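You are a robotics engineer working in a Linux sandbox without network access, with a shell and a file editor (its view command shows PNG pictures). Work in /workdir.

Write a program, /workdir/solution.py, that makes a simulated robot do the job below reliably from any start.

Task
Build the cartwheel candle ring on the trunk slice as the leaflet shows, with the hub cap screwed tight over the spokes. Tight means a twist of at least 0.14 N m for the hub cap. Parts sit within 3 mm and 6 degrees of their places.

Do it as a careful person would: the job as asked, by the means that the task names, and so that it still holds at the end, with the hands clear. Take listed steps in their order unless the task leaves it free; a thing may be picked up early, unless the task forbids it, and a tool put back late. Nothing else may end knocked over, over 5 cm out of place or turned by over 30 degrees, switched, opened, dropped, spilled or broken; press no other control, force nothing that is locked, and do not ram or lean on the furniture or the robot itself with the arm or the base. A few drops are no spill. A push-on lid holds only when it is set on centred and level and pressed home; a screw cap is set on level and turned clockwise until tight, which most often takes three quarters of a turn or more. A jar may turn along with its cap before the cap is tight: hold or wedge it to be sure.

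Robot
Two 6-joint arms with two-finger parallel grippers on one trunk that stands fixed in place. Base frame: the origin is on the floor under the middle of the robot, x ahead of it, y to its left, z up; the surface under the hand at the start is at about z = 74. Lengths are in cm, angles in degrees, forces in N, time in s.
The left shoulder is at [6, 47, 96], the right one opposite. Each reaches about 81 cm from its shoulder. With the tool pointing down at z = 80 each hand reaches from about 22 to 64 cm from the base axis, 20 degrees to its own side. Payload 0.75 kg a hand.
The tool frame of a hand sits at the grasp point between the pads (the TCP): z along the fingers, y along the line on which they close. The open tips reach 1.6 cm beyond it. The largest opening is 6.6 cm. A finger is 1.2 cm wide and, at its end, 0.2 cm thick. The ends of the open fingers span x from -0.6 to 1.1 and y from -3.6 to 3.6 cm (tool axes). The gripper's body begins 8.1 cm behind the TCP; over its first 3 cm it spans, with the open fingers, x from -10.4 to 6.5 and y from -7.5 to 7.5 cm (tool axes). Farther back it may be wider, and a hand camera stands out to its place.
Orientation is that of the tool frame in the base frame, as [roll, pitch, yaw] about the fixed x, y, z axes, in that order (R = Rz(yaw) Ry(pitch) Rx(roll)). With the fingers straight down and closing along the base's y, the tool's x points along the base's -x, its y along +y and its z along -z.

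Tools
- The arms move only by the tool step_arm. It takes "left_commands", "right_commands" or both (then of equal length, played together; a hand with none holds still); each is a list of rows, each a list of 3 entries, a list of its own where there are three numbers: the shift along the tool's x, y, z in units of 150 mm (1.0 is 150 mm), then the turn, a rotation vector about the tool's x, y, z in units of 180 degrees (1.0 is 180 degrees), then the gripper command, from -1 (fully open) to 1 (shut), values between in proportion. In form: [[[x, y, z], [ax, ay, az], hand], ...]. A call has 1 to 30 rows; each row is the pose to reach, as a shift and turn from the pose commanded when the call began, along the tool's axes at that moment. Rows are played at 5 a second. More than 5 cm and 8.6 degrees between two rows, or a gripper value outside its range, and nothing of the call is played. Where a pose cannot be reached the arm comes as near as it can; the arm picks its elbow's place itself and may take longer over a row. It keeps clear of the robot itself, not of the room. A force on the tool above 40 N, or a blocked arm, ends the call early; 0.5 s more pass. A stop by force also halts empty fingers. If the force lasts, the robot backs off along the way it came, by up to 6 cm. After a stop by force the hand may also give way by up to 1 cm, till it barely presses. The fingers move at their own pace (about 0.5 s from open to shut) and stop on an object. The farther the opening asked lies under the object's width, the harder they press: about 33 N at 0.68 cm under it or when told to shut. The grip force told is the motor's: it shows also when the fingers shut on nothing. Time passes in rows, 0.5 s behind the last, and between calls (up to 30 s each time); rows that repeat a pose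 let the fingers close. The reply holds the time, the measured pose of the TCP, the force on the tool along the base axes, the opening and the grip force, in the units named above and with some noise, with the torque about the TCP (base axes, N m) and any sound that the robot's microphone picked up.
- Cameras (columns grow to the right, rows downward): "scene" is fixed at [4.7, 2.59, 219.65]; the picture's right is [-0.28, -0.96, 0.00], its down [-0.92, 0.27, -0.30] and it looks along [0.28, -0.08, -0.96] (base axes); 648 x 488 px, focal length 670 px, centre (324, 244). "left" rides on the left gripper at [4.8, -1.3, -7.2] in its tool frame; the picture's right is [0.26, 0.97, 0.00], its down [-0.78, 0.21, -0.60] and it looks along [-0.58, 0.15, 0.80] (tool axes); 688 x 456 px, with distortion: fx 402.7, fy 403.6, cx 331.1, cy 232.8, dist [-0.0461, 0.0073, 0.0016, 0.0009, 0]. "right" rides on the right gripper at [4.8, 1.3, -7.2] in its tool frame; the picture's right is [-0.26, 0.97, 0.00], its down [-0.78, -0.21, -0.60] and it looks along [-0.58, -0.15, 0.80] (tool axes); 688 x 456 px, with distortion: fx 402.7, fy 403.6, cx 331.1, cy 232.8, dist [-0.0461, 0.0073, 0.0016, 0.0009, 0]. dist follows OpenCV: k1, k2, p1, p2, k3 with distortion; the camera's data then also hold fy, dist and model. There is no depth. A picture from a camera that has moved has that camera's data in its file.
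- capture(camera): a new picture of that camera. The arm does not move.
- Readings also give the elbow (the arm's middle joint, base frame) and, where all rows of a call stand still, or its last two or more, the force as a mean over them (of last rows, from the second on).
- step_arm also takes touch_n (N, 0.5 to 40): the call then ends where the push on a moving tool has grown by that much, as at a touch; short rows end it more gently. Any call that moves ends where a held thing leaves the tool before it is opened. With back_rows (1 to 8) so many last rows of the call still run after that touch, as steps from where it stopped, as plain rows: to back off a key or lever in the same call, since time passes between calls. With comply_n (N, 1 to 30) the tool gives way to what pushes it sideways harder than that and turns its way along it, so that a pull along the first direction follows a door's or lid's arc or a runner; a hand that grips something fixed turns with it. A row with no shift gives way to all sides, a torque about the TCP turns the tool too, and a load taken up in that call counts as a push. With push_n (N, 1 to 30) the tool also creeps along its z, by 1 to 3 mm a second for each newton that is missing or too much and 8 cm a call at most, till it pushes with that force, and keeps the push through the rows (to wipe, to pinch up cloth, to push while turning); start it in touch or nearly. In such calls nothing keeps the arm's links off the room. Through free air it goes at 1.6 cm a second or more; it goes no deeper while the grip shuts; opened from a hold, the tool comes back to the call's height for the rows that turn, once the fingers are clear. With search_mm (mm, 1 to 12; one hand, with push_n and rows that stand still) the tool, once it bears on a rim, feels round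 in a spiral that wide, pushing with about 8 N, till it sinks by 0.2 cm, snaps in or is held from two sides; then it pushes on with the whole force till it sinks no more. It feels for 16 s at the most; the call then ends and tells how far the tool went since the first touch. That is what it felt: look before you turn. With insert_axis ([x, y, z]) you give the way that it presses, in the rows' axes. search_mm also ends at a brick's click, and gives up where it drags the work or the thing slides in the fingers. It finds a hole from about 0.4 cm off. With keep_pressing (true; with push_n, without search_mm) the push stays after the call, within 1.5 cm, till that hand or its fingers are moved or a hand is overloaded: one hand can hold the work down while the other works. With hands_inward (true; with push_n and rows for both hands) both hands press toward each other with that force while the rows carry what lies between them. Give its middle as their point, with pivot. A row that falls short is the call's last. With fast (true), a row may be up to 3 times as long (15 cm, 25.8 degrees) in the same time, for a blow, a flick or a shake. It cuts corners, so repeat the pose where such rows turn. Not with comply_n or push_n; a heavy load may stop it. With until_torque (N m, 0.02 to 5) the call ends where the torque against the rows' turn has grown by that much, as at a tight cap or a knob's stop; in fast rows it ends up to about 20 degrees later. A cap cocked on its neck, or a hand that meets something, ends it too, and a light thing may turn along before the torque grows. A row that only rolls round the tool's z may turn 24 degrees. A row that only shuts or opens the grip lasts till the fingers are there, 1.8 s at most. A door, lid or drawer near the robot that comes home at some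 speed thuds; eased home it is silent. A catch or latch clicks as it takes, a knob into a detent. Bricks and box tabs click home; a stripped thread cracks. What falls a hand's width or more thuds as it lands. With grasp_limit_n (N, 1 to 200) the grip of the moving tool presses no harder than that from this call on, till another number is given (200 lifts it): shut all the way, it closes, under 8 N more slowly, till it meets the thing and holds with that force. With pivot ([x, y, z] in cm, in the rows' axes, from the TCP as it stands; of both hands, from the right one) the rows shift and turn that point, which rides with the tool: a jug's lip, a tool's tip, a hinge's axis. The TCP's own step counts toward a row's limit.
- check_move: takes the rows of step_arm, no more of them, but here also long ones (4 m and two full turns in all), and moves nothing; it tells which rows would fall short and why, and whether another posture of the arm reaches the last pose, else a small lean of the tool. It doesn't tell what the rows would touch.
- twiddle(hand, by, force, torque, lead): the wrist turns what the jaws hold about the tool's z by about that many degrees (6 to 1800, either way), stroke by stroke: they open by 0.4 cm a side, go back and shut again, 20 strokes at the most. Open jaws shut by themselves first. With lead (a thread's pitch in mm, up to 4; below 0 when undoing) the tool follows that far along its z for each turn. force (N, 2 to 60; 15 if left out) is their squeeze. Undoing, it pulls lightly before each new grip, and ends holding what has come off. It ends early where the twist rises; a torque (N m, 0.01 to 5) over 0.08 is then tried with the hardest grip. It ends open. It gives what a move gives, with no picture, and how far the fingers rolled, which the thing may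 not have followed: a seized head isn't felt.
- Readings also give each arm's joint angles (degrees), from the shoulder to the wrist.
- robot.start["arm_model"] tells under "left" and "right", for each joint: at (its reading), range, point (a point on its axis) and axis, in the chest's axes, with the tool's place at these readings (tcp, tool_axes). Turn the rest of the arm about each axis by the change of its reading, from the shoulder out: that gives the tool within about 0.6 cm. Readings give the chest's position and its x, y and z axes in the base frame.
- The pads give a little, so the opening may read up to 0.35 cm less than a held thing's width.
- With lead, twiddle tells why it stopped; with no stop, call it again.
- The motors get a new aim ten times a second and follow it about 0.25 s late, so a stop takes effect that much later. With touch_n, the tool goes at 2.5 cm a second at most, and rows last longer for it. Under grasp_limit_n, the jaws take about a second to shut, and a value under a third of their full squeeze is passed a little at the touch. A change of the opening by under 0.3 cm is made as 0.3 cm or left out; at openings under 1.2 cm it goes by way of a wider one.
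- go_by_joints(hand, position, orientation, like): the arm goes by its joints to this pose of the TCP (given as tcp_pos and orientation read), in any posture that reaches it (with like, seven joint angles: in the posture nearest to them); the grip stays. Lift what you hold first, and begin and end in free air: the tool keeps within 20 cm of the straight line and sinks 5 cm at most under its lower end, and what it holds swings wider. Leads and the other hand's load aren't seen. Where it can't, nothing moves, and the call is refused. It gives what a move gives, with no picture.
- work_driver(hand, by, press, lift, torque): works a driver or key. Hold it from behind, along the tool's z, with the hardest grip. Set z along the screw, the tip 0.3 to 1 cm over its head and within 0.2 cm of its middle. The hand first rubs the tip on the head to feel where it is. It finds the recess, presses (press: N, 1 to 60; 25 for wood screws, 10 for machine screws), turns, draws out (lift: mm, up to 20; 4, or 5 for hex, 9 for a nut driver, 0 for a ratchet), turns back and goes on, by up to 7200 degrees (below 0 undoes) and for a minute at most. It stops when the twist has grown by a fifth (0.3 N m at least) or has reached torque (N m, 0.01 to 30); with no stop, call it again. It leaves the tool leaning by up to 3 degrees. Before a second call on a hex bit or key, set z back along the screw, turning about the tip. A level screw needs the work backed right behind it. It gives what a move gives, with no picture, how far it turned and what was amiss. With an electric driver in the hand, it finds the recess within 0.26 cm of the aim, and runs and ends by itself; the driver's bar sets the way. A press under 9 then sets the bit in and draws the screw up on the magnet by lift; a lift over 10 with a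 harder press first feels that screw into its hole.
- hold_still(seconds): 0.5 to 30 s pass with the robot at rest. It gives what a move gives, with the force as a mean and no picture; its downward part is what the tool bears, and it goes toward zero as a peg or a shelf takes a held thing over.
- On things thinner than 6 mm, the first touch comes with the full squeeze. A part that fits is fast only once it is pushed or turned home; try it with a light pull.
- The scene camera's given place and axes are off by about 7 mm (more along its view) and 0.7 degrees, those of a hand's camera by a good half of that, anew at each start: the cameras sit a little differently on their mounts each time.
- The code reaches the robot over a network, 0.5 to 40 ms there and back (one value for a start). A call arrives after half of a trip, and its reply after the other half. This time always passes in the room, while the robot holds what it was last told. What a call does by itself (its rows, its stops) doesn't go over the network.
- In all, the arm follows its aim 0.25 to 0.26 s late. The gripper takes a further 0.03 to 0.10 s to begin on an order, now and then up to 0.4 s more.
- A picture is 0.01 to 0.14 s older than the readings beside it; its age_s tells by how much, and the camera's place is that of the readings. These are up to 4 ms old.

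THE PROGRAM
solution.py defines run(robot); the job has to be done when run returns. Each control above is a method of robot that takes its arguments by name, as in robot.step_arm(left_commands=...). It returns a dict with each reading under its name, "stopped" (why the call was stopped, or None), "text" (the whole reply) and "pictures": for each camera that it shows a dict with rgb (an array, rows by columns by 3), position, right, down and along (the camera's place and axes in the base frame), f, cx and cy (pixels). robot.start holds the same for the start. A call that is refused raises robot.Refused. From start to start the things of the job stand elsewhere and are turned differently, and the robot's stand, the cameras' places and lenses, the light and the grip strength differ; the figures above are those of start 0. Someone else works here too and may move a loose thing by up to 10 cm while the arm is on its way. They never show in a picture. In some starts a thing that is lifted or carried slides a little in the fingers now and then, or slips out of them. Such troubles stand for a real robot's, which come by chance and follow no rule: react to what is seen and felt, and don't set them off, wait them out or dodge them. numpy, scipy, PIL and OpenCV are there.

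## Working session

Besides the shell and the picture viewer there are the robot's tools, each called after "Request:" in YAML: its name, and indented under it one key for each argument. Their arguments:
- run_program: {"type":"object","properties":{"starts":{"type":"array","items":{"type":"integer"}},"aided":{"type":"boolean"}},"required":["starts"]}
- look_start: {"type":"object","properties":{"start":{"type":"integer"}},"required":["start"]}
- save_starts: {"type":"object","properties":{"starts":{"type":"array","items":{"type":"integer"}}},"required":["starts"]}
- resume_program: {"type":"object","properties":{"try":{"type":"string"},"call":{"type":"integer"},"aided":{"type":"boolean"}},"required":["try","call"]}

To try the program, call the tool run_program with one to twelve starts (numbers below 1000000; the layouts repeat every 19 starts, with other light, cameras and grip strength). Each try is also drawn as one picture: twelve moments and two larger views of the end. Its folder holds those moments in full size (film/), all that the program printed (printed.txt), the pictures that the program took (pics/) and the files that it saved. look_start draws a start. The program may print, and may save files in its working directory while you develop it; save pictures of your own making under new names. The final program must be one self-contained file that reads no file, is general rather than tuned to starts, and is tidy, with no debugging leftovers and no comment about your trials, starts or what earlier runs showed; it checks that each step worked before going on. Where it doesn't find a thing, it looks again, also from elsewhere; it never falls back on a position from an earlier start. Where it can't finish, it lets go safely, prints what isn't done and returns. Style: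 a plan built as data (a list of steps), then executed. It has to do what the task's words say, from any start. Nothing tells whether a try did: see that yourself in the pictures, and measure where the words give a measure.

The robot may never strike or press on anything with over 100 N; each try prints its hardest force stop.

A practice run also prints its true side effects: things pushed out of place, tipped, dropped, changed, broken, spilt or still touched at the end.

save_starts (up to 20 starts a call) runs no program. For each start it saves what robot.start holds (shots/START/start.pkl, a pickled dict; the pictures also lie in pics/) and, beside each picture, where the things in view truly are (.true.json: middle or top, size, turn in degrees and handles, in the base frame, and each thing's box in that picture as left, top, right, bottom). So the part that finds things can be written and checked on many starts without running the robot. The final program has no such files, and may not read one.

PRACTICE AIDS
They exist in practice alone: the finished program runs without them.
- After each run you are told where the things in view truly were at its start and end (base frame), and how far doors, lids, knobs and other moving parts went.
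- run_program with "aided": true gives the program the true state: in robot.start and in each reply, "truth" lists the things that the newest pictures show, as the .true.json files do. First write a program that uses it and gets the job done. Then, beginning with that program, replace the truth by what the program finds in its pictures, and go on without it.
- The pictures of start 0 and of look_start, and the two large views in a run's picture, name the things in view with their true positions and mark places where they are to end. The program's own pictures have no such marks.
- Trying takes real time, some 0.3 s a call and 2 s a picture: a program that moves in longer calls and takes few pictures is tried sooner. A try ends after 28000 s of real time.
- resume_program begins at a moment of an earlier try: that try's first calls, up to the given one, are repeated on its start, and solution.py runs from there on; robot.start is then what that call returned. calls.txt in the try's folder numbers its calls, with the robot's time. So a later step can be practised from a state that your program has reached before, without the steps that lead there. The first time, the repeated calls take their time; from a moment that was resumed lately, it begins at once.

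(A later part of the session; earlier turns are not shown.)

```bash
cd /workdir && cat src/c_vision.py src/d_arm.py
```

```text
# ---------------------------------------------------------------------------- pictures

CELL = 0.4
BENCH = np.stack(np.meshgrid(np.arange(10, 104, CELL), np.arange(-84, 68, CELL), indexing='ij'), -1)
SIGHT_STEPS = np.cumsum(np.linspace(0.05, 0.6, 26))

Fit = namedtuple('Fit', 'pose information score support')


class View:
    """A hand camera's picture, with the arm's joint readings and its fingers masked out."""

    def __init__(self, picture, joints):
        self.joints = joints
        self.focal = np.array([picture['f'], picture.get('fy', picture['f'])])
        self.centre = np.array([picture['cx'], picture['cy']])
        self.distortion = np.array(picture.get('dist', np.zeros(5)), float)
        self.image = cv2.GaussianBlur(np.asarray(picture['rgb'], np.float32), (0, 0), 0.8)
        self.size = np.array(self.image.shape[1::-1])
        self.slopes = [cv2.Sobel(self.image, -1, *order, scale=1 / 8) for order in ((1, 0), (0, 1))]
        self.level = cv2.GaussianBlur(self.image.mean(2), (0, 0), 4) + 0.15 * np.percentile(self.image[::4, ::4], 90)
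        self.open = np.ones(self.image.shape[:2], np.uint8)
        self.colours = {}

    def project(self, points):
        x, y = np.moveaxis(points[..., :2] / np.maximum(points[..., 2:], 0.3), -1, 0)
        k1, k2, p1, p2, k3 = self.distortion
        r = np.minimum(x * x + y * y, 3)
        gain = 1 + r * (k1 + r * (k2 + r * k3))
        return self.centre + self.focal * np.stack([x * gain + 2 * p1 * x * y + p2 * (r + 2 * x * x),
                                                    y * gain + 2 * p2 * x * y + p1 * (r + 2 * y * y)], -1)

    def mask(self, hulls, margin):
        """Leaves out what convex pieces, given in the camera's frame, cover."""
        for hull in hulls:
            points = np.vstack([hull + part * (np.roll(hull, k, 0) - hull)
                                for k in range(1, len(hull)) for part in (0, 0.25, 0.5)])
            pixels = np.clip(self.project(points[points[:, 2] > 0.8]), -3000, 3000).astype(np.int32)
            cv2.fillConvexPoly(self.open, cv2.convexHull(pixels), 0)
        self.open = cv2.erode(self.open, np.ones((2 * margin + 1, 2 * margin + 1), np.uint8))

    def rays(self, pixels):
        matrix = np.array([[self.focal[0], 0, self.centre[0]], [0, self.focal[1], self.centre[1]], [0, 0, 1]])
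        flat = cv2.undistortPoints(np.array(pixels, float).reshape(-1, 1, 2), matrix, self.distortion)
        return np.c_[flat[:, 0], np.ones(len(flat))]

    def hide(self, shape, pose):
        """Leaves out what a part in the fingers covers."""
        rows, columns = [np.linspace(4, size - 5, size // 8) for size in self.size[::-1]]
        points = self.rays(lattice(rows, columns)[:, ::-1])[:, None] * np.arange(3, 20, 0.3)[:, None]
        free = distance_from([(shape, pose)], points, 1).min(1).reshape(len(rows), len(columns)) > 0.2
        self.open &= cv2.resize(np.uint8(free), tuple(self.size), interpolation=cv2.INTER_NEAREST)

    def clearest(self):
        """The line of sight through the middle of the widest part of the picture that is left."""
        depth = ndimage.distance_transform_edt(np.pad(self.open[::4, ::4], 1))
        return self.rays(4 * np.array(np.unravel_index(depth.argmax(), depth.shape)[::-1]))[0]

    def sample(self, image, points):
        """An image's values where a 2-d array of points shows, and zero outside the picture."""
        return cv2.remap(image, self.project(points).astype(np.float32), None, cv2.INTER_LINEAR)

    # Finding by colour

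    def classify(self):
        """Sorts the pixels by their colour as compared with the table's green."""
        logs = np.log(self.image + 6)
        tones = np.dstack([logs[..., 0] - logs[..., 1], logs[..., 2] - logs[..., 1], logs.mean(2)])
        samples, green = tones[::4, ::4][self.open[::4, ::4] > 0], np.array([-0.15, -0.2, 4.4])
        for window in (0.14, 0.08):
            near = samples[(norm(samples[:, :2] - green[:2], axis=1) < window) & (samples[:, 2] > 3.4)]
            green = np.median(near, 0) if len(near) > 200 else green
        red, blue, light = np.moveaxis(tones - green, 2, 0)
        classes = {'table': (abs(red) < 0.12) & (abs(blue + 0.05) < 0.15) & (light < 0.5),
                   'cream': (abs(red - 0.28) < 0.11) & (abs(blue) < 0.13) & (light > -0.5),
                   'orange': (red > 0.36) & (blue < -0.11) & (red + blue < 0.42),
                   'brown': (red + blue > 0.4) & (abs(red - 0.7) < 0.3),
                   'red': (red > 0.95) & (blue > -0.2),
                   'grey': (red < 0.36) & (blue > 0.08) & (light < 0.3),
                   'seen': True}
        self.colours = {name: np.float32(pixels & (self.open > 0)) for name, pixels in classes.items()}

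    def shows(self, colour, points):
        if not self.colours:
            self.classify()
        return self.sample(self.colours[colour], points)

    def share(self, colour, points):
        return self.shows(colour, points[None]).mean()

    def bench(self, colour, camera, z):
        """How far each cell of the bench shows a colour, at the height z."""
        return self.shows(colour, move(inv(camera), np.dstack([BENCH, np.full(BENCH.shape[:2], z)])))

    def search(self, shape, camera, floor, least=0.65):
        """The places, as (score, pose), where a shape seems to stand on the height floor."""
        heights, layer = np.unique(shape.core[:, 2], return_inverse=True)
        colour = np.array([self.bench(shape.colour, camera, floor + z) for z in heights])
        table = np.maximum(*[self.bench('table', camera, floor + z) for z in (0, shape.height)])
        seen = self.bench('seen', camera, floor)
        best = np.zeros(seen.shape), np.zeros(seen.shape)
        for turn in shape.turns:
            core, ring = [np.rint(points[:, :2] @ rz(turn)[:2, :2].T / CELL).astype(int)
                          for points in (shape.core, shape.ring)]
            probes = [shifted(colour[layer[k]], core[k]) for k in range(0, len(core), len(core) // 5)]
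            cells = np.argwhere(sum(probes) > 0.55 * len(probes))
            inside, around = [tuple(np.clip(cells[:, None] + offsets, 0, np.array(seen.shape) - 1).T)
                              for offsets in (core, ring)]
            filled = colour[(layer[:, None], *inside)].mean(0) / np.maximum(seen[inside].mean(0), 0.75)
            framed = table[around].mean(0) / np.maximum(seen[around].mean(0), 0.85)
            score = np.minimum(filled, 1) * np.sqrt(np.minimum(framed, 1))
            better = score > best[0][tuple(cells.T)]
            best[0][tuple(cells[better].T)], best[1][tuple(cells[better].T)] = score[better], turn
        peaks = (best[0] > least) & (best[0] >= ndimage.maximum_filter(best[0], 9))
        found = []
        for cell in sorted(map(tuple, np.argwhere(peaks)), key=lambda cell: -best[0][cell]):
            if all(norm(BENCH[cell] - pose[:2, 3]) > 2 for _, pose in found):
                found.append((best[0][cell], frame(rz(best[1][cell]), [*BENCH[cell], floor])))
        return found

    # Measuring by edges

    def linearise(self, pose, edges):
        """Pixels and normals of edge samples, and how a twist of the shape moves them across."""
        points = move(pose, edges[:, :3])
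        pixels = self.project(points)
        tangents = (self.project(points + 0.02 * edges[:, 3:6] @ pose[:3, :3].T) - pixels) / 0.02
        lengths = norm(tangents, axis=1) + 1e-9
        normals = np.c_[-tangents[:, 1], tangents[:, 0]] / lengths[:, None]
        shifts = np.stack([((self.project(points + 0.02 * axis) - pixels) * normals).sum(1) / 0.02
                           for axis in pose[:3, :3].T], 1)
        usable = (lengths * points[:, 2] > 0.25 * self.focal[0]) & (points[:, 2] > 2)
        return pixels, normals, np.c_[shifts, np.cross(edges[:, :3], shifts)], usable

    def visible_edges(self, shape, pose, others=()):
        """The edge samples that neither the shape itself, the fingers nor the others hide."""
        eye = inv(pose)[:3, 3]
        edges = shape.edges(eye)
        pixels, _, _, usable = self.linearise(pose, edges)
        usable &= (pixels > 4).all(1) & (pixels < self.size - 5).all(1)
        usable[usable] = self.open[tuple(pixels[usable].astype(int).T[::-1])] > 0
        edges = edges[usable]
        sight = eye - edges[:, :3]
        sight = edges[:, None, :3] + (sight / norm(sight, axis=1)[:, None])[:, None] * SIGHT_STEPS[:, None]
        clear = (shape.distance(sight) > -0.012) & (distance_from(others, move(pose, sight), 1) > -0.012)
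        return edges[clear.all(1)]

    def profile(self, pixels, normals, contrast, reach):
        """Along each normal: the picture's slope, and how much it looks like the edge (0 to 1)."""
        spots = (pixels[:, None] + normals[:, None] * np.arange(-reach, reach + 1)[:, None]).astype(np.float32)
        dx, dy, level = [cv2.remap(image, spots, None, cv2.INTER_LINEAR) for image in (*self.slopes, self.level)]
        nx, ny = normals.T[..., None, None]
        across, along = dx * nx + dy * ny, dx * ny - dy * nx
        slope, rising = norm(across, axis=2), across.sum(2) > 0
        wrong = np.where(rising, contrast[:, None] == DARKER, contrast[:, None] == BRIGHTER)
        strength = np.maximum(slope - 1.5 * norm(along, axis=2), 0) * ~wrong / np.maximum(level, 1)
        return slope, strength ** 2 / (strength ** 2 + 0.01)

    def match(self, pixels, normals, contrast, reach):
        """How far off, in pixels, the likeliest edge lies from each sample, and its weight."""
        slope, likeness = self.profile(pixels, normals, contrast, reach + 1)
        offsets, rows = np.arange(-reach, reach + 1), np.arange(len(pixels))
        likeness = likeness[:, 1:-1] * (slope[:, 1:-1] >= slope[:, :-2]) * (slope[:, 1:-1] > slope[:, 2:])
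        peak = (likeness * np.exp(-0.5 * (offsets / reach) ** 2)).argmax(1)
        before, at, after = [slope[rows, peak + k] for k in range(3)]
        fraction = 0.5 * (before - after) / np.minimum(before - 2 * at + after, -1e-6)
        return offsets[peak] + np.clip(fraction, -0.5, 0.5), likeness[rows, peak]

    def coarse_step(self, edges, pose, offset, prior, scope):
        """The twist that lays most samples on edges, found by narrowing down random trials."""
        pixels, normals, jacobian, _ = self.linearise(pose, edges)
        reach = int(np.clip(3 * np.sqrt(((jacobian @ scope) * jacobian).sum(1).max()), 4, 70))
        likeness = np.pad(self.profile(pixels, normals, edges[:, 6], reach)[1], ((0, 0), (1, 1)))
        random, step = np.random.default_rng(0), np.zeros(6)
        for _ in range(6):
            blur = max(0.2 * np.sqrt(((jacobian @ scope) * jacobian).sum(1).mean()), 0.7)
            blurred = ndimage.gaussian_filter1d(ndimage.maximum_filter1d(likeness, 2 * int(blur) + 1), blur)
            trials = step + random.standard_normal((1000, 6)) @ np.linalg.cholesky(scope).T
            columns = np.clip(np.rint(trials @ jacobian.T).astype(int) + reach + 1, 0, 2 * reach + 2)
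            scores = blurred[np.arange(len(edges)), columns].sum(1)
            scores -= (((trials + offset) @ prior) * (trials + offset)).sum(1)
            best = trials[np.argsort(-scores)[:40]]
            step, scope = best[:10].mean(0), np.cov(best.T) + 0.08 * scope
        return step

    def fit(self, shape, guess, scope, others=()):
        """Fits a shape's pose in the camera's frame, from a guess with the covariance scope."""
        pose, prior = guess, inv(scope)
        for narrowing in (1, 6, None):
            edges = self.visible_edges(shape, pose, others)
            if len(edges) < 8:
                return Fit(guess, np.zeros((6, 6)), 0.0, 0.0)
            if narrowing:
                few = edges[::1 + len(edges) // 300]
                pose = pose @ twist(self.coarse_step(few, pose, untwist(inv(guess) @ pose), prior, scope / narrowing))
        for reach in (5, 3, 2, 2):
            pixels, normals, jacobian, _ = self.linearise(pose, edges)
            gaps, likeness = self.match(pixels, normals, edges[:, 6], reach)
            offset, step = untwist(inv(guess) @ pose), np.zeros(6)
            for _ in range(6):
                weights = likeness / (1 + ((gaps - jacobian @ step) / (0.4 * reach)) ** 2) ** 2
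                information = jacobian.T @ (jacobian * weights[:, None])
                step = np.linalg.solve(information + prior, jacobian.T @ (weights * gaps) - prior @ offset)
            pose = pose @ twist(step)
        return Fit(pose, information, weights.mean(), weights.sum())


def shifted(cells, offset):
    """A map of the bench in which each cell holds the value of the cell at an offset from it."""
    return np.roll(cells, -offset, (0, 1))


# ---------------------------------------------------------------------------- arms

OPEN, UPPER_ARM, FOREARM, HAND_LENGTH = 6.6, np.array([6.0, 0.0, 30.0]), 30.0, 20.0
LONGEST_STRETCH = 60.1


class Arm:
    """One arm: its kinematics and the joint angles that it was last told, which rows build on."""

    def __init__(self, robot, side):
        self.robot, self.side = robot, side
        self.outward = 1 if side == 'left' else -1
        self.shoulder = np.array([6.0, 47.0 * self.outward, 96.0])
        self.limits = np.delete(robot.start['arm_model'][side]['range'], 2, 0).T
        self.limits[0, 1] = -15  # Leaning back any farther swings the elbow out into the room.
        # How far the joints stay from their aim after moving up (first row) and down (second row).
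        self.lag = np.array([[-0.13, 0.25, -0.2, -0.2, -0.35, -0.2], [0.13, 2.1, 0.8, 0.2, 0.4, 0.2]])
        self.read(robot.start)
        self.aim, self.opening, self.load = self.joints, OPEN, None
        picture = robot.start['pictures'][side]
        axes = Rotation.from_matrix(np.array([picture[axis] for axis in ('right', 'down', 'along')]).T)
        self.mount = inv(self.forward(self.joints)) @ frame(axes.as_matrix(), picture['position'])
        self.fingers = inv(self.mount)

    def forward(self, joints):
        waist, shoulder, elbow, forearm, wrist, roll = joints
        lower = rz(waist) @ ry(shoulder + elbow)
        axes = lower @ rz(forearm) @ ry(wrist) @ rz(roll)
        return frame(axes, self.shoulder + rz(waist) @ ry(shoulder) @ UPPER_ARM
                     + FOREARM * lower[:, 2] + HAND_LENGTH * axes[:, 2])

    def inverse(self, pose, longest=LONGEST_STRETCH):
        """The joint angles for a tool pose; where it is too far, those that reach toward it."""
        wrist = pose[:3, 3] - HAND_LENGTH * pose[:3, 2] - self.shoulder
        span, upper = np.clip(norm(wrist), 5, longest), norm(UPPER_ARM)
        crank = np.degrees(np.arctan2(UPPER_ARM[0], UPPER_ARM[2]))
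        bend = np.degrees(np.arccos((span ** 2 - upper ** 2 - FOREARM ** 2) / (2 * upper * FOREARM)))
        rise = np.degrees(np.arccos((span ** 2 + upper ** 2 - FOREARM ** 2) / (2 * upper * span)))
        waist, elbow = bearing(wrist), bend + crank
        shoulder = bearing([wrist[2], norm(wrist[:2])]) - rise - crank
        hand = (rz(waist) @ ry(shoulder + elbow)).T @ pose[:3, :3]
        return np.array([waist, shoulder, elbow, bearing(hand[:2, 2]), lean_of(hand),
                         bearing([-hand[2, 0], hand[2, 1]])])

    def slack(self, joints):
        """How many degrees the joints are from their limits and from the stretched wrist and elbow."""
        return min((joints - self.limits[0]).min(), (self.limits[1] - joints).min(),
                   (joints[2] - 26) / 2, (joints[4] - 13) / 2, (80 - abs(joints[3])) / 2)

    def read(self, reply):
        self.reply = reply
        axes = Rotation.from_euler('xyz', reply[self.side + '_orientation'], degrees=True).as_matrix()
        self.joints = self.inverse(frame(axes, reply[self.side + '_tcp_pos']), 60.59)
        self.width = reply[self.side + '_gripper_width']

    def jump(self, joints):
        """Goes to joint angles by an absolute move, after which the aim is known for sure."""
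        pose = self.forward(joints)
        angles = Rotation.from_matrix(pose[:3, :3]).as_euler('xyz', degrees=True)
        self.read(self.robot.go_by_joints(hand=self.side, position=pose[:3, 3].tolist(), orientation=angles.tolist()))
        self.aim = joints

    def play(self, aims, **options):
        """Plays joint aims as rows; tells whether all of them ran."""
        for first in range(0, len(aims), 30):
            start, rows = inv(self.forward(self.aim)), []
            for aim in aims[first:first + 30]:
                step = untwist(start @ self.forward(aim))
                rows.append([(step[:3] / 15).tolist(), (step[3:] / np.pi).tolist(), 1 - 2 * self.opening / OPEN])
            self.read(self.robot.step_arm(**{self.side + '_commands': rows}, **options))
            self.aim = self.joints if self.reply['stopped'] else aim
            if self.reply['stopped']:
                return False
        return True

    def rows_between(self, start, end, pace):
        """Joint aims along a straight line, with at most pace cm and 8 degrees between them."""
        count = 1
        while True:
            aims = np.linspace(start, end, count + 1)
            poses = [self.forward(aim) for aim in aims]
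            steps = np.array([untwist(inv(a) @ b) for a, b in zip(poses, poses[1:])])
            excess = max(norm(steps[:, :3], axis=1).max() / pace, np.degrees(norm(steps[:, 3:], axis=1)).max() / 8)
            if excess <= 1:
                return list(aims[1:])
            count = int(count * excess) + 1

    def aim_for(self, goal, start):
        """The aim under which the joints, coming from start against their friction, rest at goal."""
        rising = np.clip(0.5 + (goal - start) / 0.12, 0, 1)
        return goal - rising * self.lag[0] - (1 - rising) * self.lag[1]

    def go(self, route, pace=4.0, **options):
        """Moves through a list of joint angles and learns how the joints lag at its end."""
        start = self.joints
        last = self.aim_for(route[0], start) - (route[0] - start)
        aims = self.rows_between(self.aim, last, pace)
        for goal in route:
            aim, travel = self.aim_for(goal, start), goal - start
            aims += self.rows_between(last, aim, pace)
            start, last = goal, aim
        if not self.play(aims + [last], **options):
            return False
        for joint in np.flatnonzero(abs(travel) > 0.5):
            lag = self.lag[int(travel[joint] < 0)]
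            lag[joint] += 0.4 * np.clip(self.joints[joint] - last[joint] - lag[joint], -0.4, 0.4)
        return True

    def grip(self, opening, rows=3, **options):
        self.opening = opening
        return self.play([self.aim] * rows, **options)

    def snap(self, margin=6):
        view = View(self.robot.capture(camera=self.side)['pictures'][self.side], self.joints)
        if margin:
            view.mask([move(self.fingers, hull) for hull in Fingers(self.width).hulls()], margin)
        return view


class Calibration:
    """A Kalman filter over the errors of both arms and the place of the slice.

    An arm has six joint offsets and three twists: of its base, of its camera on the hand, and a
    small drift that fades as the arm moves. The last four numbers are x, y, z and yaw of the slice.
    """
    BLOCKS = {'left': 0, 'right': 24}
    JOINTS = np.diag([0.8, 0.6, 0.8, 2.0, 2.5, 2.0]) ** 2
    BASE, MOUNT, DRIFT = spread(0.35, 0.15, 0.15, 0.1), spread(0.4, 0.4, 0.35, 0.35), spread(0.04, 0.04, 0.08, 0.08)

    def __init__(self):
        self.state = np.r_[np.zeros(48), 0, 0, 77.5, 0]
        self.covariance = np.diag(np.r_[np.tile(np.r_[tuple(np.diag(part) for part in (
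            self.JOINTS, self.BASE, self.MOUNT, self.DRIFT))], 2), 0, 0, 0.5, 0])
        self.last = {}

    def errors(self, arm, state):
        joints, base, mount, drift = state[self.BLOCKS[arm.side]:][:24].reshape(4, 6)
        return joints, shift(*arm.shoulder) @ twist(base) @ shift(*-arm.shoulder), arm.mount @ twist(mount + drift)

    def camera(self, arm, joints, state=None):
        offsets, base, mount = self.errors(arm, self.state if state is None else state)
        return base @ arm.forward(joints + offsets) @ mount

    def hand(self, arm, joints):
        """Where the tool frame truly is at these joint readings."""
        return self.camera(arm, joints) @ arm.fingers

    def solver(self, arm):
        """A function that gives the joint readings at which the tool truly has a pose."""
        offsets, base, mount = self.errors(arm, self.state)
        before, after = inv(base), inv(mount @ arm.fingers)
        return lambda pose: arm.inverse(before @ pose @ after) - offsets

    def wheel(self, state=None):
        x, y, z, yaw = (self.state if state is None else state)[48:]
        return frame(rz(yaw), (x, y, z))

    def unsettle(self, across, turn, pose=None):
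        """Allows for the slice having moved, to about the pose if one is given."""
        if pose is not None:
            self.state[[48, 49, 51]] = *pose[:2, 3], bearing(pose[:, 0])
        self.covariance[[48, 49, 51], [48, 49, 51]] += across ** 2, across ** 2, turn ** 2

    def linearise(self, arm, joints, state):
        """The slice's pose in the camera's frame, and its twist for a change of the state."""
        def seen(state):
            return inv(self.camera(arm, joints, state)) @ self.wheel(state)
        pose, jacobian = seen(state), np.zeros((6, len(state)))
        for k in np.r_[self.BLOCKS[arm.side] + np.arange(24), 48:52]:
            jacobian[:, k] = untwist(inv(pose) @ seen(state + 1e-4 * (np.arange(len(state)) == k))) / 1e-4
        return pose, jacobian

    def predict(self, arm, joints):
        """Where a picture at these joint readings should show the slice, with the covariance."""
        drift = self.BLOCKS[arm.side] + np.arange(18, 24)
        kept = np.ones(len(self.state))
        kept[drift] = np.exp(-0.03 - norm(joints - self.last.get(arm.side, joints)) / 25)
        self.last[arm.side] = joints
        self.state *= kept
        self.covariance *= np.outer(kept, kept)
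        self.covariance[np.ix_(drift, drift)] += (1 - kept[drift] ** 2) * self.DRIFT
        pose, jacobian = self.linearise(arm, joints, self.state)
        return pose, jacobian @ self.covariance @ jacobian.T

    def update(self, arm, joints, fit):
        """Takes in a fit of the slice; where it is far from what was expected, the slice has moved."""
        information, state = fit.information / 4, self.state
        for round_ in range(4):
            pose, jacobian = self.linearise(arm, joints, state)
            gap = untwist(inv(pose) @ fit.pose) + jacobian @ (state - self.state)
            weight = np.linalg.solve(information @ jacobian @ self.covariance @ jacobian.T + np.eye(6), information)
            if round_ == 0 and gap @ weight @ gap > 30:
                self.unsettle(0.2 + norm(gap[:2]), 0.5 + np.degrees(abs(gap[5])))
                continue
            gain = self.covariance @ jacobian.T @ weight
            state = self.state + gain @ gap
        self.state = state
        self.covariance -= gain @ jacobian @ self.covariance
        self.covariance = (self.covariance + self.covariance.T) / 2
```

```bash
cd /workdir && cat src/e_bench.py src/f_planning.py
```

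```text
# ---------------------------------------------------------------------------- the bench

PLATFORM_FRONT, PLATFORM_TOP = 19.0, 84.0
LEAST_FIT = {RIM: 0.4, SPOKE: 0.4, CAP: 0.22, CANDLE: 0.35}
LEAST_CLOSE_FIT = 0.2
BETWEEN_FINGERS = np.array([0, -0.15, 1])

# A held part: its pose in the tool's frame, and the camera's clearest line of sight past it.
Load = namedtuple('Load', 'shape pose sight')


class Thing:
    """A loose part: its shape, its pose, and how well the best picture showed it."""

    def __init__(self, shape, pose, quality=0.0):
        self.shape, self.pose, self.quality = shape, pose, quality

    def outline(self):
        return move(self.pose, self.shape.outline())

    def gap(self, points):
        return distance_from([(self.shape, self.pose)], points, 9).min()


class Bench:
    """What is known of the table and the things on it, and the ways to look and move there."""

    def __init__(self, robot):
        self.robot = robot
        self.arms = {side: Arm(robot, side) for side in ('left', 'right')}
        self.calibration = Calibration()
        self.active = self.leaflet = None
        self.loose, self.seated = [], {}
        self.green = np.zeros(BENCH.shape[:2], bool)
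        self.extent = np.array([[40.0, -55.0], [60.0, 40.0]])  # Corners of what is known to be table.

    @property
    def table(self):
        return self.wheel[2, 3] - SLICE.thickness

    @property
    def wheel(self):
        return self.calibration.wheel()

    def hand(self, arm):
        return self.calibration.hand(arm, arm.joints)

    def things(self):
        return self.loose + [self.leaflet] * bool(self.leaflet)

    def obstacles(self):
        pieces = [(shape, self.wheel @ pose) for shape, pose in Wheel(self.seated.values()).pieces]
        return pieces + [(thing.shape, thing.pose) for thing in self.things()]

    # Moving

    def room(self, poses, balls, obstacles, floor=0.0):
        """The least gap between balls that ride with the tool, at some poses, and anything else."""
        points = np.array([move(pose, balls[:, :3]) for pose in poses])
        x, y, z = np.moveaxis(points, -1, 0)
        gaps = [distance_from(obstacles, points, 8), z - self.table - floor, y - self.extent[0, 1],
                np.maximum(x - PLATFORM_FRONT, z - PLATFORM_TOP)]
        return (np.minimum.reduce(gaps) - balls[:, 3]).min()

    def balls(self, arm):
        balls = Fingers(max(arm.width, arm.opening)).balls()
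        if arm.load:
            points = move(arm.load.pose, arm.load.shape.outline())
            balls = np.vstack([balls, np.c_[points, np.full(len(points), 0.3)]])
        return balls

    def use(self, arm):
        """Makes an arm the working one, with the other out of its way."""
        if self.active not in (None, arm):
            self.park(self.active)
        self.active = arm

    def park(self, arm):
        self.travel(arm, arm.inverse(self.parking(arm)))

    @staticmethod
    def parking(arm):
        return frame(downward(0), (37, 42 * arm.outward, 105))

    def drive(self, arm, route, **options):
        if not arm.go(route, **options):
            raise Failure(f'the {arm.side} arm was stopped: {arm.reply["stopped"]}')

    def ways(self, arm, goal):
        """Routes to joint angles: ever higher ones, then such that turn the wrist out in the open."""
        solve, ends = self.calibration.solver(arm), (self.hand(arm), self.calibration.hand(arm, goal))
        clearing = solve(frame(downward(0), (42, 28 * arm.outward, self.table + 24)))
        for detour, rise in itertools.product((False, True), (0, 2, 4, 6, 8, 10, 12, 15, 18, 22, 27)):
            height = min(end[2, 3] for end in ends) + rise
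            first, last = [solve(shift(z=max(height - end[2, 3], 0)) @ end) for end in ends]
            yield [first] + [np.r_[clearing[:5], end[5]] for end in (first, last) if detour] + [last]

    def travel(self, arm, goal):
        """Goes to joint angles on the first route that stays clear of everything, and above the candles."""
        balls, obstacles = self.balls(arm), self.obstacles()
        for way in self.ways(arm, goal):
            poses = [self.calibration.hand(arm, joints) for start, end in zip(way, way[1:])
                     for joints in np.linspace(start, end, 3 + int(abs(end - start).max() / 3))]
            least = min(1.2, self.room([poses[0], poses[-1]], balls, []) - 0.3)
            if self.room(poses, balls, obstacles, floor=CANDLE.height + 0.5 - least) > least > -1:
                break
        else:
            raise Failure(f'no free way for the {arm.side} arm')
        route = [arm.joints, *way, goal]
        self.drive(arm, [joints for joints, before in zip(route[1:-1], route)
                         if min(abs(joints - before).max(), abs(joints - goal).max()) > 0.5] + [goal])
        if abs(arm.joints - goal).max() > 3:
            arm.jump(arm.aim_for(goal, goal))

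    def slide(self, arm, goal, pace=1.0, **options):
        """Moves the tool to a pose along a straight line."""
        solve, start = self.calibration.solver(arm), self.hand(arm)
        step = untwist(inv(start) @ goal)
        parts = np.linspace(0, 1, 2 + int(norm(step[:3]) / 2))[1:]
        self.drive(arm, [solve(start @ twist(part * step)) for part in parts], pace=pace, **options)

    def viewpoint(self, arm, target, distance, yaw=None, tilt=10.0, above=11.0):
        """Joint angles at which the camera has a point in clear view, in about the attitude asked."""
        solve, balls, obstacles = self.calibration.solver(arm), self.balls(arm), self.obstacles()
        yaw = bearing(target - arm.shoulder) if yaw is None else yaw
        changes = lattice(np.arange(-180, 180, 15), np.arange(-70, 40, 7), [1, 1.25, 1.55, 1.9])
        costs = abs(changes[:, 0]) / 25 + abs(changes[:, 1]) / 12 + (changes[:, 2] - 1) * 6
        for turn, tip, farther in changes[np.argsort(costs)]:
            axes = downward(yaw + turn, tilt + tip)
            sight = move(inv(arm.fingers), (arm.load.sight if arm.load else BETWEEN_FINGERS) * distance * farther)
            pose = frame(axes, target - axes @ sight)
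            if pose[2, 3] > self.table + above and arm.slack(solve(pose)) > 3 \
                    and self.room([pose], balls, obstacles, floor=CANDLE.height - 1) > 2:
                return solve(pose)
        raise Failure(f'the {arm.side} arm finds no place to look from')

    def look(self, arm):
        """Takes a picture; a held part is measured in it and then masked out."""
        view = arm.snap()
        if arm.load:
            self.measure_load(arm, view)
            view.hide(arm.load.shape, arm.fingers @ arm.load.pose)
            arm.load = arm.load._replace(sight=view.clearest())
        return view

    def look_at(self, arm, target, distance, **attitude):
        self.use(arm)
        self.travel(arm, self.viewpoint(arm, np.array(target, float), distance, **attitude))
        return self.look(arm)

    # The slice

    def measure_wheel(self, arm, view):
        """Calibrates on the wheel, if enough of its edges are in view; tells whether it was there."""
        expected, scope = self.calibration.predict(arm, view.joints)
        wheel = Wheel(self.seated.values())
        if len(view.visible_edges(wheel, expected)) < 45:
            return all(view.share(colour, points) < 0.35 * view.share('seen', points) + 0.01
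                       for colour, radii in (('table', (10, 12, 14)), ('cream', (16.5, 18)))
                       for points in [move(expected, at_heights(np.vstack([circle(r, 90) for r in radii]), 0))])
        for extra in (spread(0.1, 0.05, 0.1, 0.4), spread(1.2, 0.1, 0.2, 4)):
            fit = view.fit(wheel, expected, 2 * scope + extra)
            if fit.score > 0.3:
                self.calibration.update(arm, view.joints, fit)
                return True
        return False

    def find_wheel(self, arm):
        """Searches for the slice, wherever it lies and however it is turned."""
        known = self.wheel[:2, 3] if self.wheel[0, 3] else (46, 0)
        for x, y in (known, (44, 14), (44, -14), (60, 0), (50, 30), (50, -30)):
            view = self.look_at(arm, (x, y, self.table), 42, tilt=5, above=24)
            camera = self.calibration.camera(arm, view.joints)
            self.note_leaflet(view, camera)
            for _, place in view.search(SLICE, camera, self.wheel[2, 3], 0.5)[:1]:
                if self.lock_wheel(arm, self.look_at(arm, place[:3, 3], 34, tilt=5, above=18)):
                    return
        raise Failure('the trunk slice is not to be seen')

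    def lock_wheel(self, arm, view):
        camera = self.calibration.camera(arm, view.joints)
        for _, place in view.search(SLICE, camera, self.wheel[2, 3], 0.5)[:1]:
            turns = bearing(self.wheel[:, 0]) + np.arange(-60, 60, 8)
            fit = max((view.fit(Wheel(self.seated.values()), inv(camera) @ place @ frame(rz(turn)),
                                spread(0.8, 1.2, 2.5, 4)) for turn in turns), key=lambda fit: fit.support)
            if fit.score > 0.4:
                self.calibration.unsettle(5, 10, camera @ fit.pose)
                self.calibration.predict(arm, view.joints)
                self.calibration.update(arm, view.joints, fit)
                return True
        return False

    def check_wheel(self, arm):
        """Measures the wheel from above, and searches for it if it has moved."""
        view = self.look_at(arm, self.wheel[:3, 3], 24, tilt=5, above=14)
        if not self.measure_wheel(arm, view):
            self.find_wheel(arm)
        return view

    def calibrate(self, arm):
        """Looks at the slice in several attitudes, and measures the fingers against it."""
        fingers = []
        for turn, tilt, distance in ((0, 0, 32), (55, 10, 26), (25, -20, 24), (-20, 20, 26), (-55, -5, 22), (0, -10, 17)):
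            self.use(arm)
            target = self.wheel[:3, 3]
            yaw = bearing(target - arm.shoulder) + turn
            self.travel(arm, self.viewpoint(arm, target, distance, yaw, tilt, above=13))
            view = arm.snap(0)
            fingers.append(view.fit(Fingers(arm.width), inv(arm.mount), spread(0.4, 0.45, 0.35, 0.35)))
            arm.fingers = max(fingers, key=lambda fit: fit.support).pose
            view.mask([move(arm.fingers, hull) for hull in Fingers(arm.width).hulls()], 6)
            if not self.measure_wheel(arm, view):
                self.find_wheel(arm)

    # Loose parts

    def survey(self, arm, spots, turn=0):
        for x, y in spots:
            target = np.array([x, y, self.table])
            view = self.look_at(arm, target, 36, yaw=bearing(target - arm.shoulder) + turn, tilt=12, above=20)
            self.map_table(view.bench('table', self.calibration.camera(arm, view.joints), self.table) > 0.5)
            self.take_stock(arm, view)

    def map_table(self, green):
        self.green |= ndimage.binary_opening(green, iterations=3)
        patches = ndimage.label(ndimage.binary_dilation(self.green, iterations=2))[0] * self.green
        top = patches == np.bincount(patches[self.green], minlength=1).argmax()
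        xs, ys = BENCH[top.sum(1) > 40, 0, 0], BENCH[0, top.sum(0) > 25, 1]
        if self.green.any() and len(xs) and len(ys):
            self.extent = np.array([np.minimum([40, -55], [xs[0], ys[0]]), np.maximum([60, 40], [xs[-1], ys[-1]])])

    def note_leaflet(self, view, camera):
        """Keeps the sighting of the leaflet that shows the most of its sides."""
        for score, place in view.search(LEAFLET, camera, self.table, 0.72)[:1]:
            fit = view.fit(LEAFLET, inv(camera) @ place, np.diag(np.r_[0.7, 2.5, 0.1, np.radians([0.2, 0.2, 2])] ** 2))
            quality = score + fit.information[1, 1] / (fit.information[1, 1] + 1000) * (fit.score > 0.4)
            if not self.leaflet or quality > self.leaflet.quality:
                self.leaflet = Thing(LEAFLET, levelled(camera @ fit.pose), quality)

    def take_stock(self, arm, view):
        """Forgets the things whose places a view shows bare, and notes those that it shows."""
        camera = self.calibration.camera(arm, view.joints)
        self.loose = [thing for thing in self.loose
                      if view.share('table', move(inv(camera) @ thing.pose, thing.shape.core)) < 0.45]
        self.note_leaflet(view, camera)
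        for shape, least in LEAST_FIT.items():
            for score, place in view.search(shape, camera, self.table, 0.8):
                fit = view.fit(shape, inv(camera) @ place, spread(0.35, 0.2, 0.3, 2.5))
                if fit.score > least:
                    seen = view.share('seen', move(fit.pose, shape.outline()))
                    quality = score * fit.score * seen ** 2 / (20 + norm(fit.pose[:3, 3]))
                    self.note(Thing(shape, levelled(camera @ fit.pose), quality))

    def note(self, thing):
        """Adds a thing, unless it overlaps the slice or one that was seen better."""
        outline = thing.outline()
        rivals = [other for other in self.loose
                  if min(other.gap(outline), thing.gap(other.outline())) < -0.02
                  or norm(other.pose[:2, 3] - thing.pose[:2, 3]) < 1]
        on_slice = norm(outline[:, :2] - self.wheel[:2, 3], axis=1).min() < SLICE.radius - 1.5
        if not on_slice and all(other.quality < thing.quality for other in rivals):
            self.loose = [other for other in self.loose if other not in rivals] + [thing]

    def measure_thing(self, arm, view, thing):
        """Refines a thing's pose from close by; fails if it no longer lies where it was seen."""
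        camera = self.calibration.camera(arm, view.joints)
        fit = view.fit(thing.shape, inv(camera) @ thing.pose, spread(0.3, 0.15, 0.3, 2))
        if fit.score < LEAST_CLOSE_FIT or view.share('table', move(fit.pose, thing.shape.core)) > 0.2:
            self.loose.remove(thing)
            raise Failure(f'the {thing.shape.name} has been moved')
        thing.pose = levelled(camera @ fit.pose)

    def measure_load(self, arm, view):
        """Measures how the held part sits in the fingers, allowing for less or more of a slip."""
        shape, pose, _ = arm.load
        pivot = adjoint(inv(pose) @ shift(*PINCH))
        scopes = [np.diag(np.r_[slip, 0.05, slip, np.radians([0.4 * tip, tip, 0.4 * tip])] ** 2)
                  for slip, tip in ((0.05, 0.7), (0.3, 4), (0.6, 12))]
        fit = max((view.fit(shape, arm.fingers @ pose, pivot @ scope @ pivot.T) for scope in scopes),
                  key=lambda fit: fit.support)
        if fit.score < LEAST_CLOSE_FIT:
            raise Failure(f'the {shape.name} is not to be made out in the fingers')
        arm.load = arm.load._replace(pose=inv(arm.fingers) @ fit.pose)


# ---------------------------------------------------------------------------- grasps

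# pose: the tool's, in the part's frame, as the fingers come; held: the same once they have shut.
Grasp = namedtuple('Grasp', 'cost opening pose held')
# width and force: of the grip. entry: how far over its seat the part first meets something.
# play: how far off it may be and still go in. reach: from the shoulder, for an easy seat.
Part = namedtuple('Part', 'shape side width force entry play reach turns seats grasps')
Transfer = namedtuple('Transfer', 'cost thing turn grasp')


def grasps(opening, tips, tilts, offsets=(0,), yaws=(0,), skews=(0,), pinch=PINCH):
    """Grasps with the fingertips at the height tips, the most upright ones first."""
    found = []
    for tilt, offset, yaw, skew in lattice(tilts, offsets, yaws, skews):
        height = tips + 0.35 * np.cos(np.radians(tilt)) + 0.5 * abs(np.sin(np.radians(tilt)))
        pose, held = [frame(downward(yaw + turn, tilt), (offset, 0, height)) @ shift(*-pinch) for turn in (skew, 0)]
        cost = (tilt / 22) ** 2 + 1.2 * abs(offset - offsets[0]) + (3 + abs(skew) / 10 if skew else 0)
        found += [Grasp(cost + 4 * less, opening + abs(skew) / 25 - less, pose, held) for less in (0, 0.8)]
    return sorted(found, key=lambda grasp: grasp.cost)


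TILTS = range(-48, 41, 8)
ALL_ROUND = range(0, 360, 15)
CUPS = [frame(rz(90 + 120 * k)) @ shift(CUP_CIRCLE) for k in range(3)]
RIMS = Part(RIM, 'left', 2.97, 200, 1.75, 0.12, 70, (0,), CUPS, grasps(4.8, 2.6, TILTS, yaws=ALL_ROUND))
SPOKES = Part(SPOKE, 'right', 1.2, 200, 1.22, 0.05, 57.5, (0, 180),
              [frame(rz(60 * k)) @ shift(6.79, 0, SLOT_FLOOR) for k in range(6)],
              grasps(3.0, 0.2, TILTS, offsets=(-1.7, -0.9), skews=(0, -25, 25, -48, 48)))
HUB_CAP = Part(CAP, 'right', 3.2, 200, 1.25, 0.06, 58, ALL_ROUND, [shift(z=WHEEL_HEIGHT)],
               grasps(5.2, 0.75, TILTS, pinch=PINCH * [0.2, 1, 1]))
CANDLES = Part(CANDLE, 'right', 2.2, 15, 1.8, 0.07, 71, ALL_ROUND, [cup @ shift(z=WHEEL_HEIGHT) for cup in CUPS],
               grasps(4.6, 3.0, range(-56, 41, 8)))
PARTS = {part.shape: part for part in (RIMS, SPOKES, HUB_CAP, CANDLES)}
STUD_GRASPS = grasps(2.6, WHEEL_HEIGHT + 0.15, range(-56, 17, 8), yaws=ALL_ROUND)


class Planner(Bench):
    """Chooses parts, grasps and places that an arm can reach and where its gripper has room."""

    def open_seats(self, part):
        return [k for k in range(len(part.seats)) if (part.shape, k) not in self.seated]

    def seat_poses(self, part):
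        return {k: self.wheel @ part.seats[k] for k in self.open_seats(part)}

    def best_hold(self, arm, part, places, tool, opening, upright=False):
        """The cheapest (cost, key, turn) for having the tool at a part in one of some places."""
        solve, holds = self.calibration.solver(arm), []
        for (key, place), turn in itertools.product(places.items(), part.turns):
            pose = place @ frame(rz(turn)) @ tool
            joints = solve(pose)
            slack = min(arm.slack(joints), arm.slack(solve(shift(z=part.entry + 2) @ pose)))
            if slack > 2 and not (upright and lean_of(pose) < 176):
                holds.append((max(8 - slack, 0) ** 2 / 12 + abs(joints[5]) / 150 + abs(joints[3]) / 60
                              + norm(place[:2, 3] - self.wheel[:2, 3]) / 25, key, turn, pose))
        balls, obstacles = Fingers(opening).balls(), self.obstacles()
        for cost, key, turn, pose in sorted(holds, key=lambda hold: hold[0]):
            others = [piece for piece in obstacles if piece[1] is not places[key]]
            if self.room([pose, pose @ shift(z=-2), pose @ shift(z=-5)], balls, others) > 0.02:
                return cost, key, turn
        return None

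    def best_seat(self, arm, part, tool):
        return self.best_hold(arm, part, self.seat_poses(part), tool, part.width + 1, upright=part is HUB_CAP)

    def best_transfer(self, arm, part, things, destination):
        """The best way to take one of some things so that destination(tool) finds a hold for it."""
        best = None
        for grasp in part.grasps:
            if best and grasp.cost + 1 > best.cost:
                break
            end = destination(grasp.held)
            start = end and self.best_hold(arm, part, {thing: thing.pose for thing in things}, grasp.pose, grasp.opening)
            if start and (not best or grasp.cost + start[0] + end[0] < best.cost):
                best = Transfer(grasp.cost + start[0] + end[0], start[1], start[2], grasp)
        return best

    def free_spots(self, part, apart=None, lane=()):
        """Poses on the bare table, handy for a part's arm and off the slice's lane; the best first."""
        shoulder, outline, spots = self.arms[part.side].shoulder[:2], part.shape.outline()[::3], []
        others = [(thing.shape, thing.pose) for thing in self.things() if thing is not apart]
        others += [(SLICE, shift(*place, self.table + 9)) for place in (self.wheel[:2, 3], *lane)]
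        low, high = self.extent + [[3, 9], [-3, -3]]
        for place in lattice(np.arange(low[0], high[0], 3.5), np.arange(low[1], high[1], 3.5)):
            reach = norm(place - shoulder)
            for turn in part.shape.turns[::9] if 32 < reach < 60 else ():
                pose = frame(rz(bearing(place - shoulder) + turn), (*place, self.table))
                points = move(pose, outline)
                gap = distance_from(others, points, 9).min()
                if gap > 2 and (low < points[:, :2]).all() and (points[:, :2] < high).all():
                    spots.append((abs(reach - 46) / 4 - gap, pose))
        return [pose for _, pose in sorted(spots, key=lambda spot: spot[0])]

    def stud_hold(self, arm, goal):
        """The tool's pose on the slice with which an arm can pull it by its stud to a place."""
        solve, obstacles = self.calibration.solver(arm), self.obstacles()
        way, holds = shift(*goal - self.wheel[:2, 3]), []
        for grasp in STUD_GRASPS:
            ends = [solve(offset @ self.wheel @ grasp.pose) for offset in (np.eye(4), shift(z=2), way)]
            slack = min(map(arm.slack, ends))
            if slack > 0.5:
                holds.append((grasp.cost + max(8 - slack, 0) ** 2 / 12 + abs(ends[0][5]) / 40, grasp))
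        for _, grasp in sorted(holds, key=lambda hold: hold[0]):
            if self.room([self.wheel @ grasp.pose], Fingers(grasp.opening).balls(), obstacles) > 0.02:
                return grasp
        return None

    def lane(self, goal):
        return np.linspace(self.wheel[:2, 3], goal, 6)

    def in_the_way(self, goal):
        """The things that the slice would touch on its way to a place, or come too near to grasp."""
        lane = self.lane(goal)
        gaps = [norm(thing.outline()[:, None, :2] - lane, axis=2).min(0) - SLICE.radius for thing in self.loose]
        return [thing for thing, gap in zip(self.loose, gaps) if gap.min() < min(gap[0] - 0.2, 2.8)]

    def hindrances(self, part, things):
        """The loose things without one of which some arm could grasp one of the things."""
        places, loose, found = {thing: thing.pose for thing in things}, self.loose, []
        for other in loose:
            if other not in things and min(other.gap(thing.outline()) for thing in things) < 9:
                self.loose = [thing for thing in loose if thing is not other]
                if any(self.best_hold(arm, part, places, grasp.pose, grasp.opening)
                       for arm in self.arms.values() for grasp in part.grasps):
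                    found.append(other)
        self.loose = loose
        return found

    def beyond_reach(self, part, step=(0, 0)):
        """How much too far from its arm a part's farthest seat would be if the slice made a step."""
        seats = list(self.seat_poses(part).values()) if part in (RIMS, CANDLES) else [self.wheel]
        return max(norm(seat[:2, 3] + step - self.arms[part.side].shoulder[:2]) for seat in seats) - part.reach

    def best_pull(self, part):
        """The arm, and the place to which it should pull the slice for a part's seats to be in reach."""
        here, shoulder = self.wheel[:2, 3], self.arms[part.side].shoulder[:2]
        nearest = min(here[0], max(self.extent[0, 0] + 12, PLATFORM_FRONT + SLICE.radius + 1))
        pulls = []
        for step in lattice(np.arange(-20, 0.1), np.arange(-20, 20.1)):
            gain = norm(here - shoulder) - norm(here + step - shoulder)
            if here[0] + step[0] >= nearest and gain > 1.5:
                cost = (3 * max(self.beyond_reach(part, step) + 1.5, 0) + 2 * norm(step) - gain
                        + 4 * len(self.in_the_way(here + step)))
                pulls.append((cost, here + step))
        for side in sorted(self.arms, key=lambda side: side != part.side):
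            if self.stud_hold(self.arms[side], here):
                for _, goal in sorted(pulls, key=lambda pull: pull[0]):
                    if norm(goal - self.arms[side].shoulder[:2]) < norm(here - self.arms[side].shoulder[:2]) \
                            and self.stud_hold(self.arms[side], goal):
                        return self.arms[side], goal
        raise Failure(f'the slice cannot be brought within reach for a {part.shape.name}')
```

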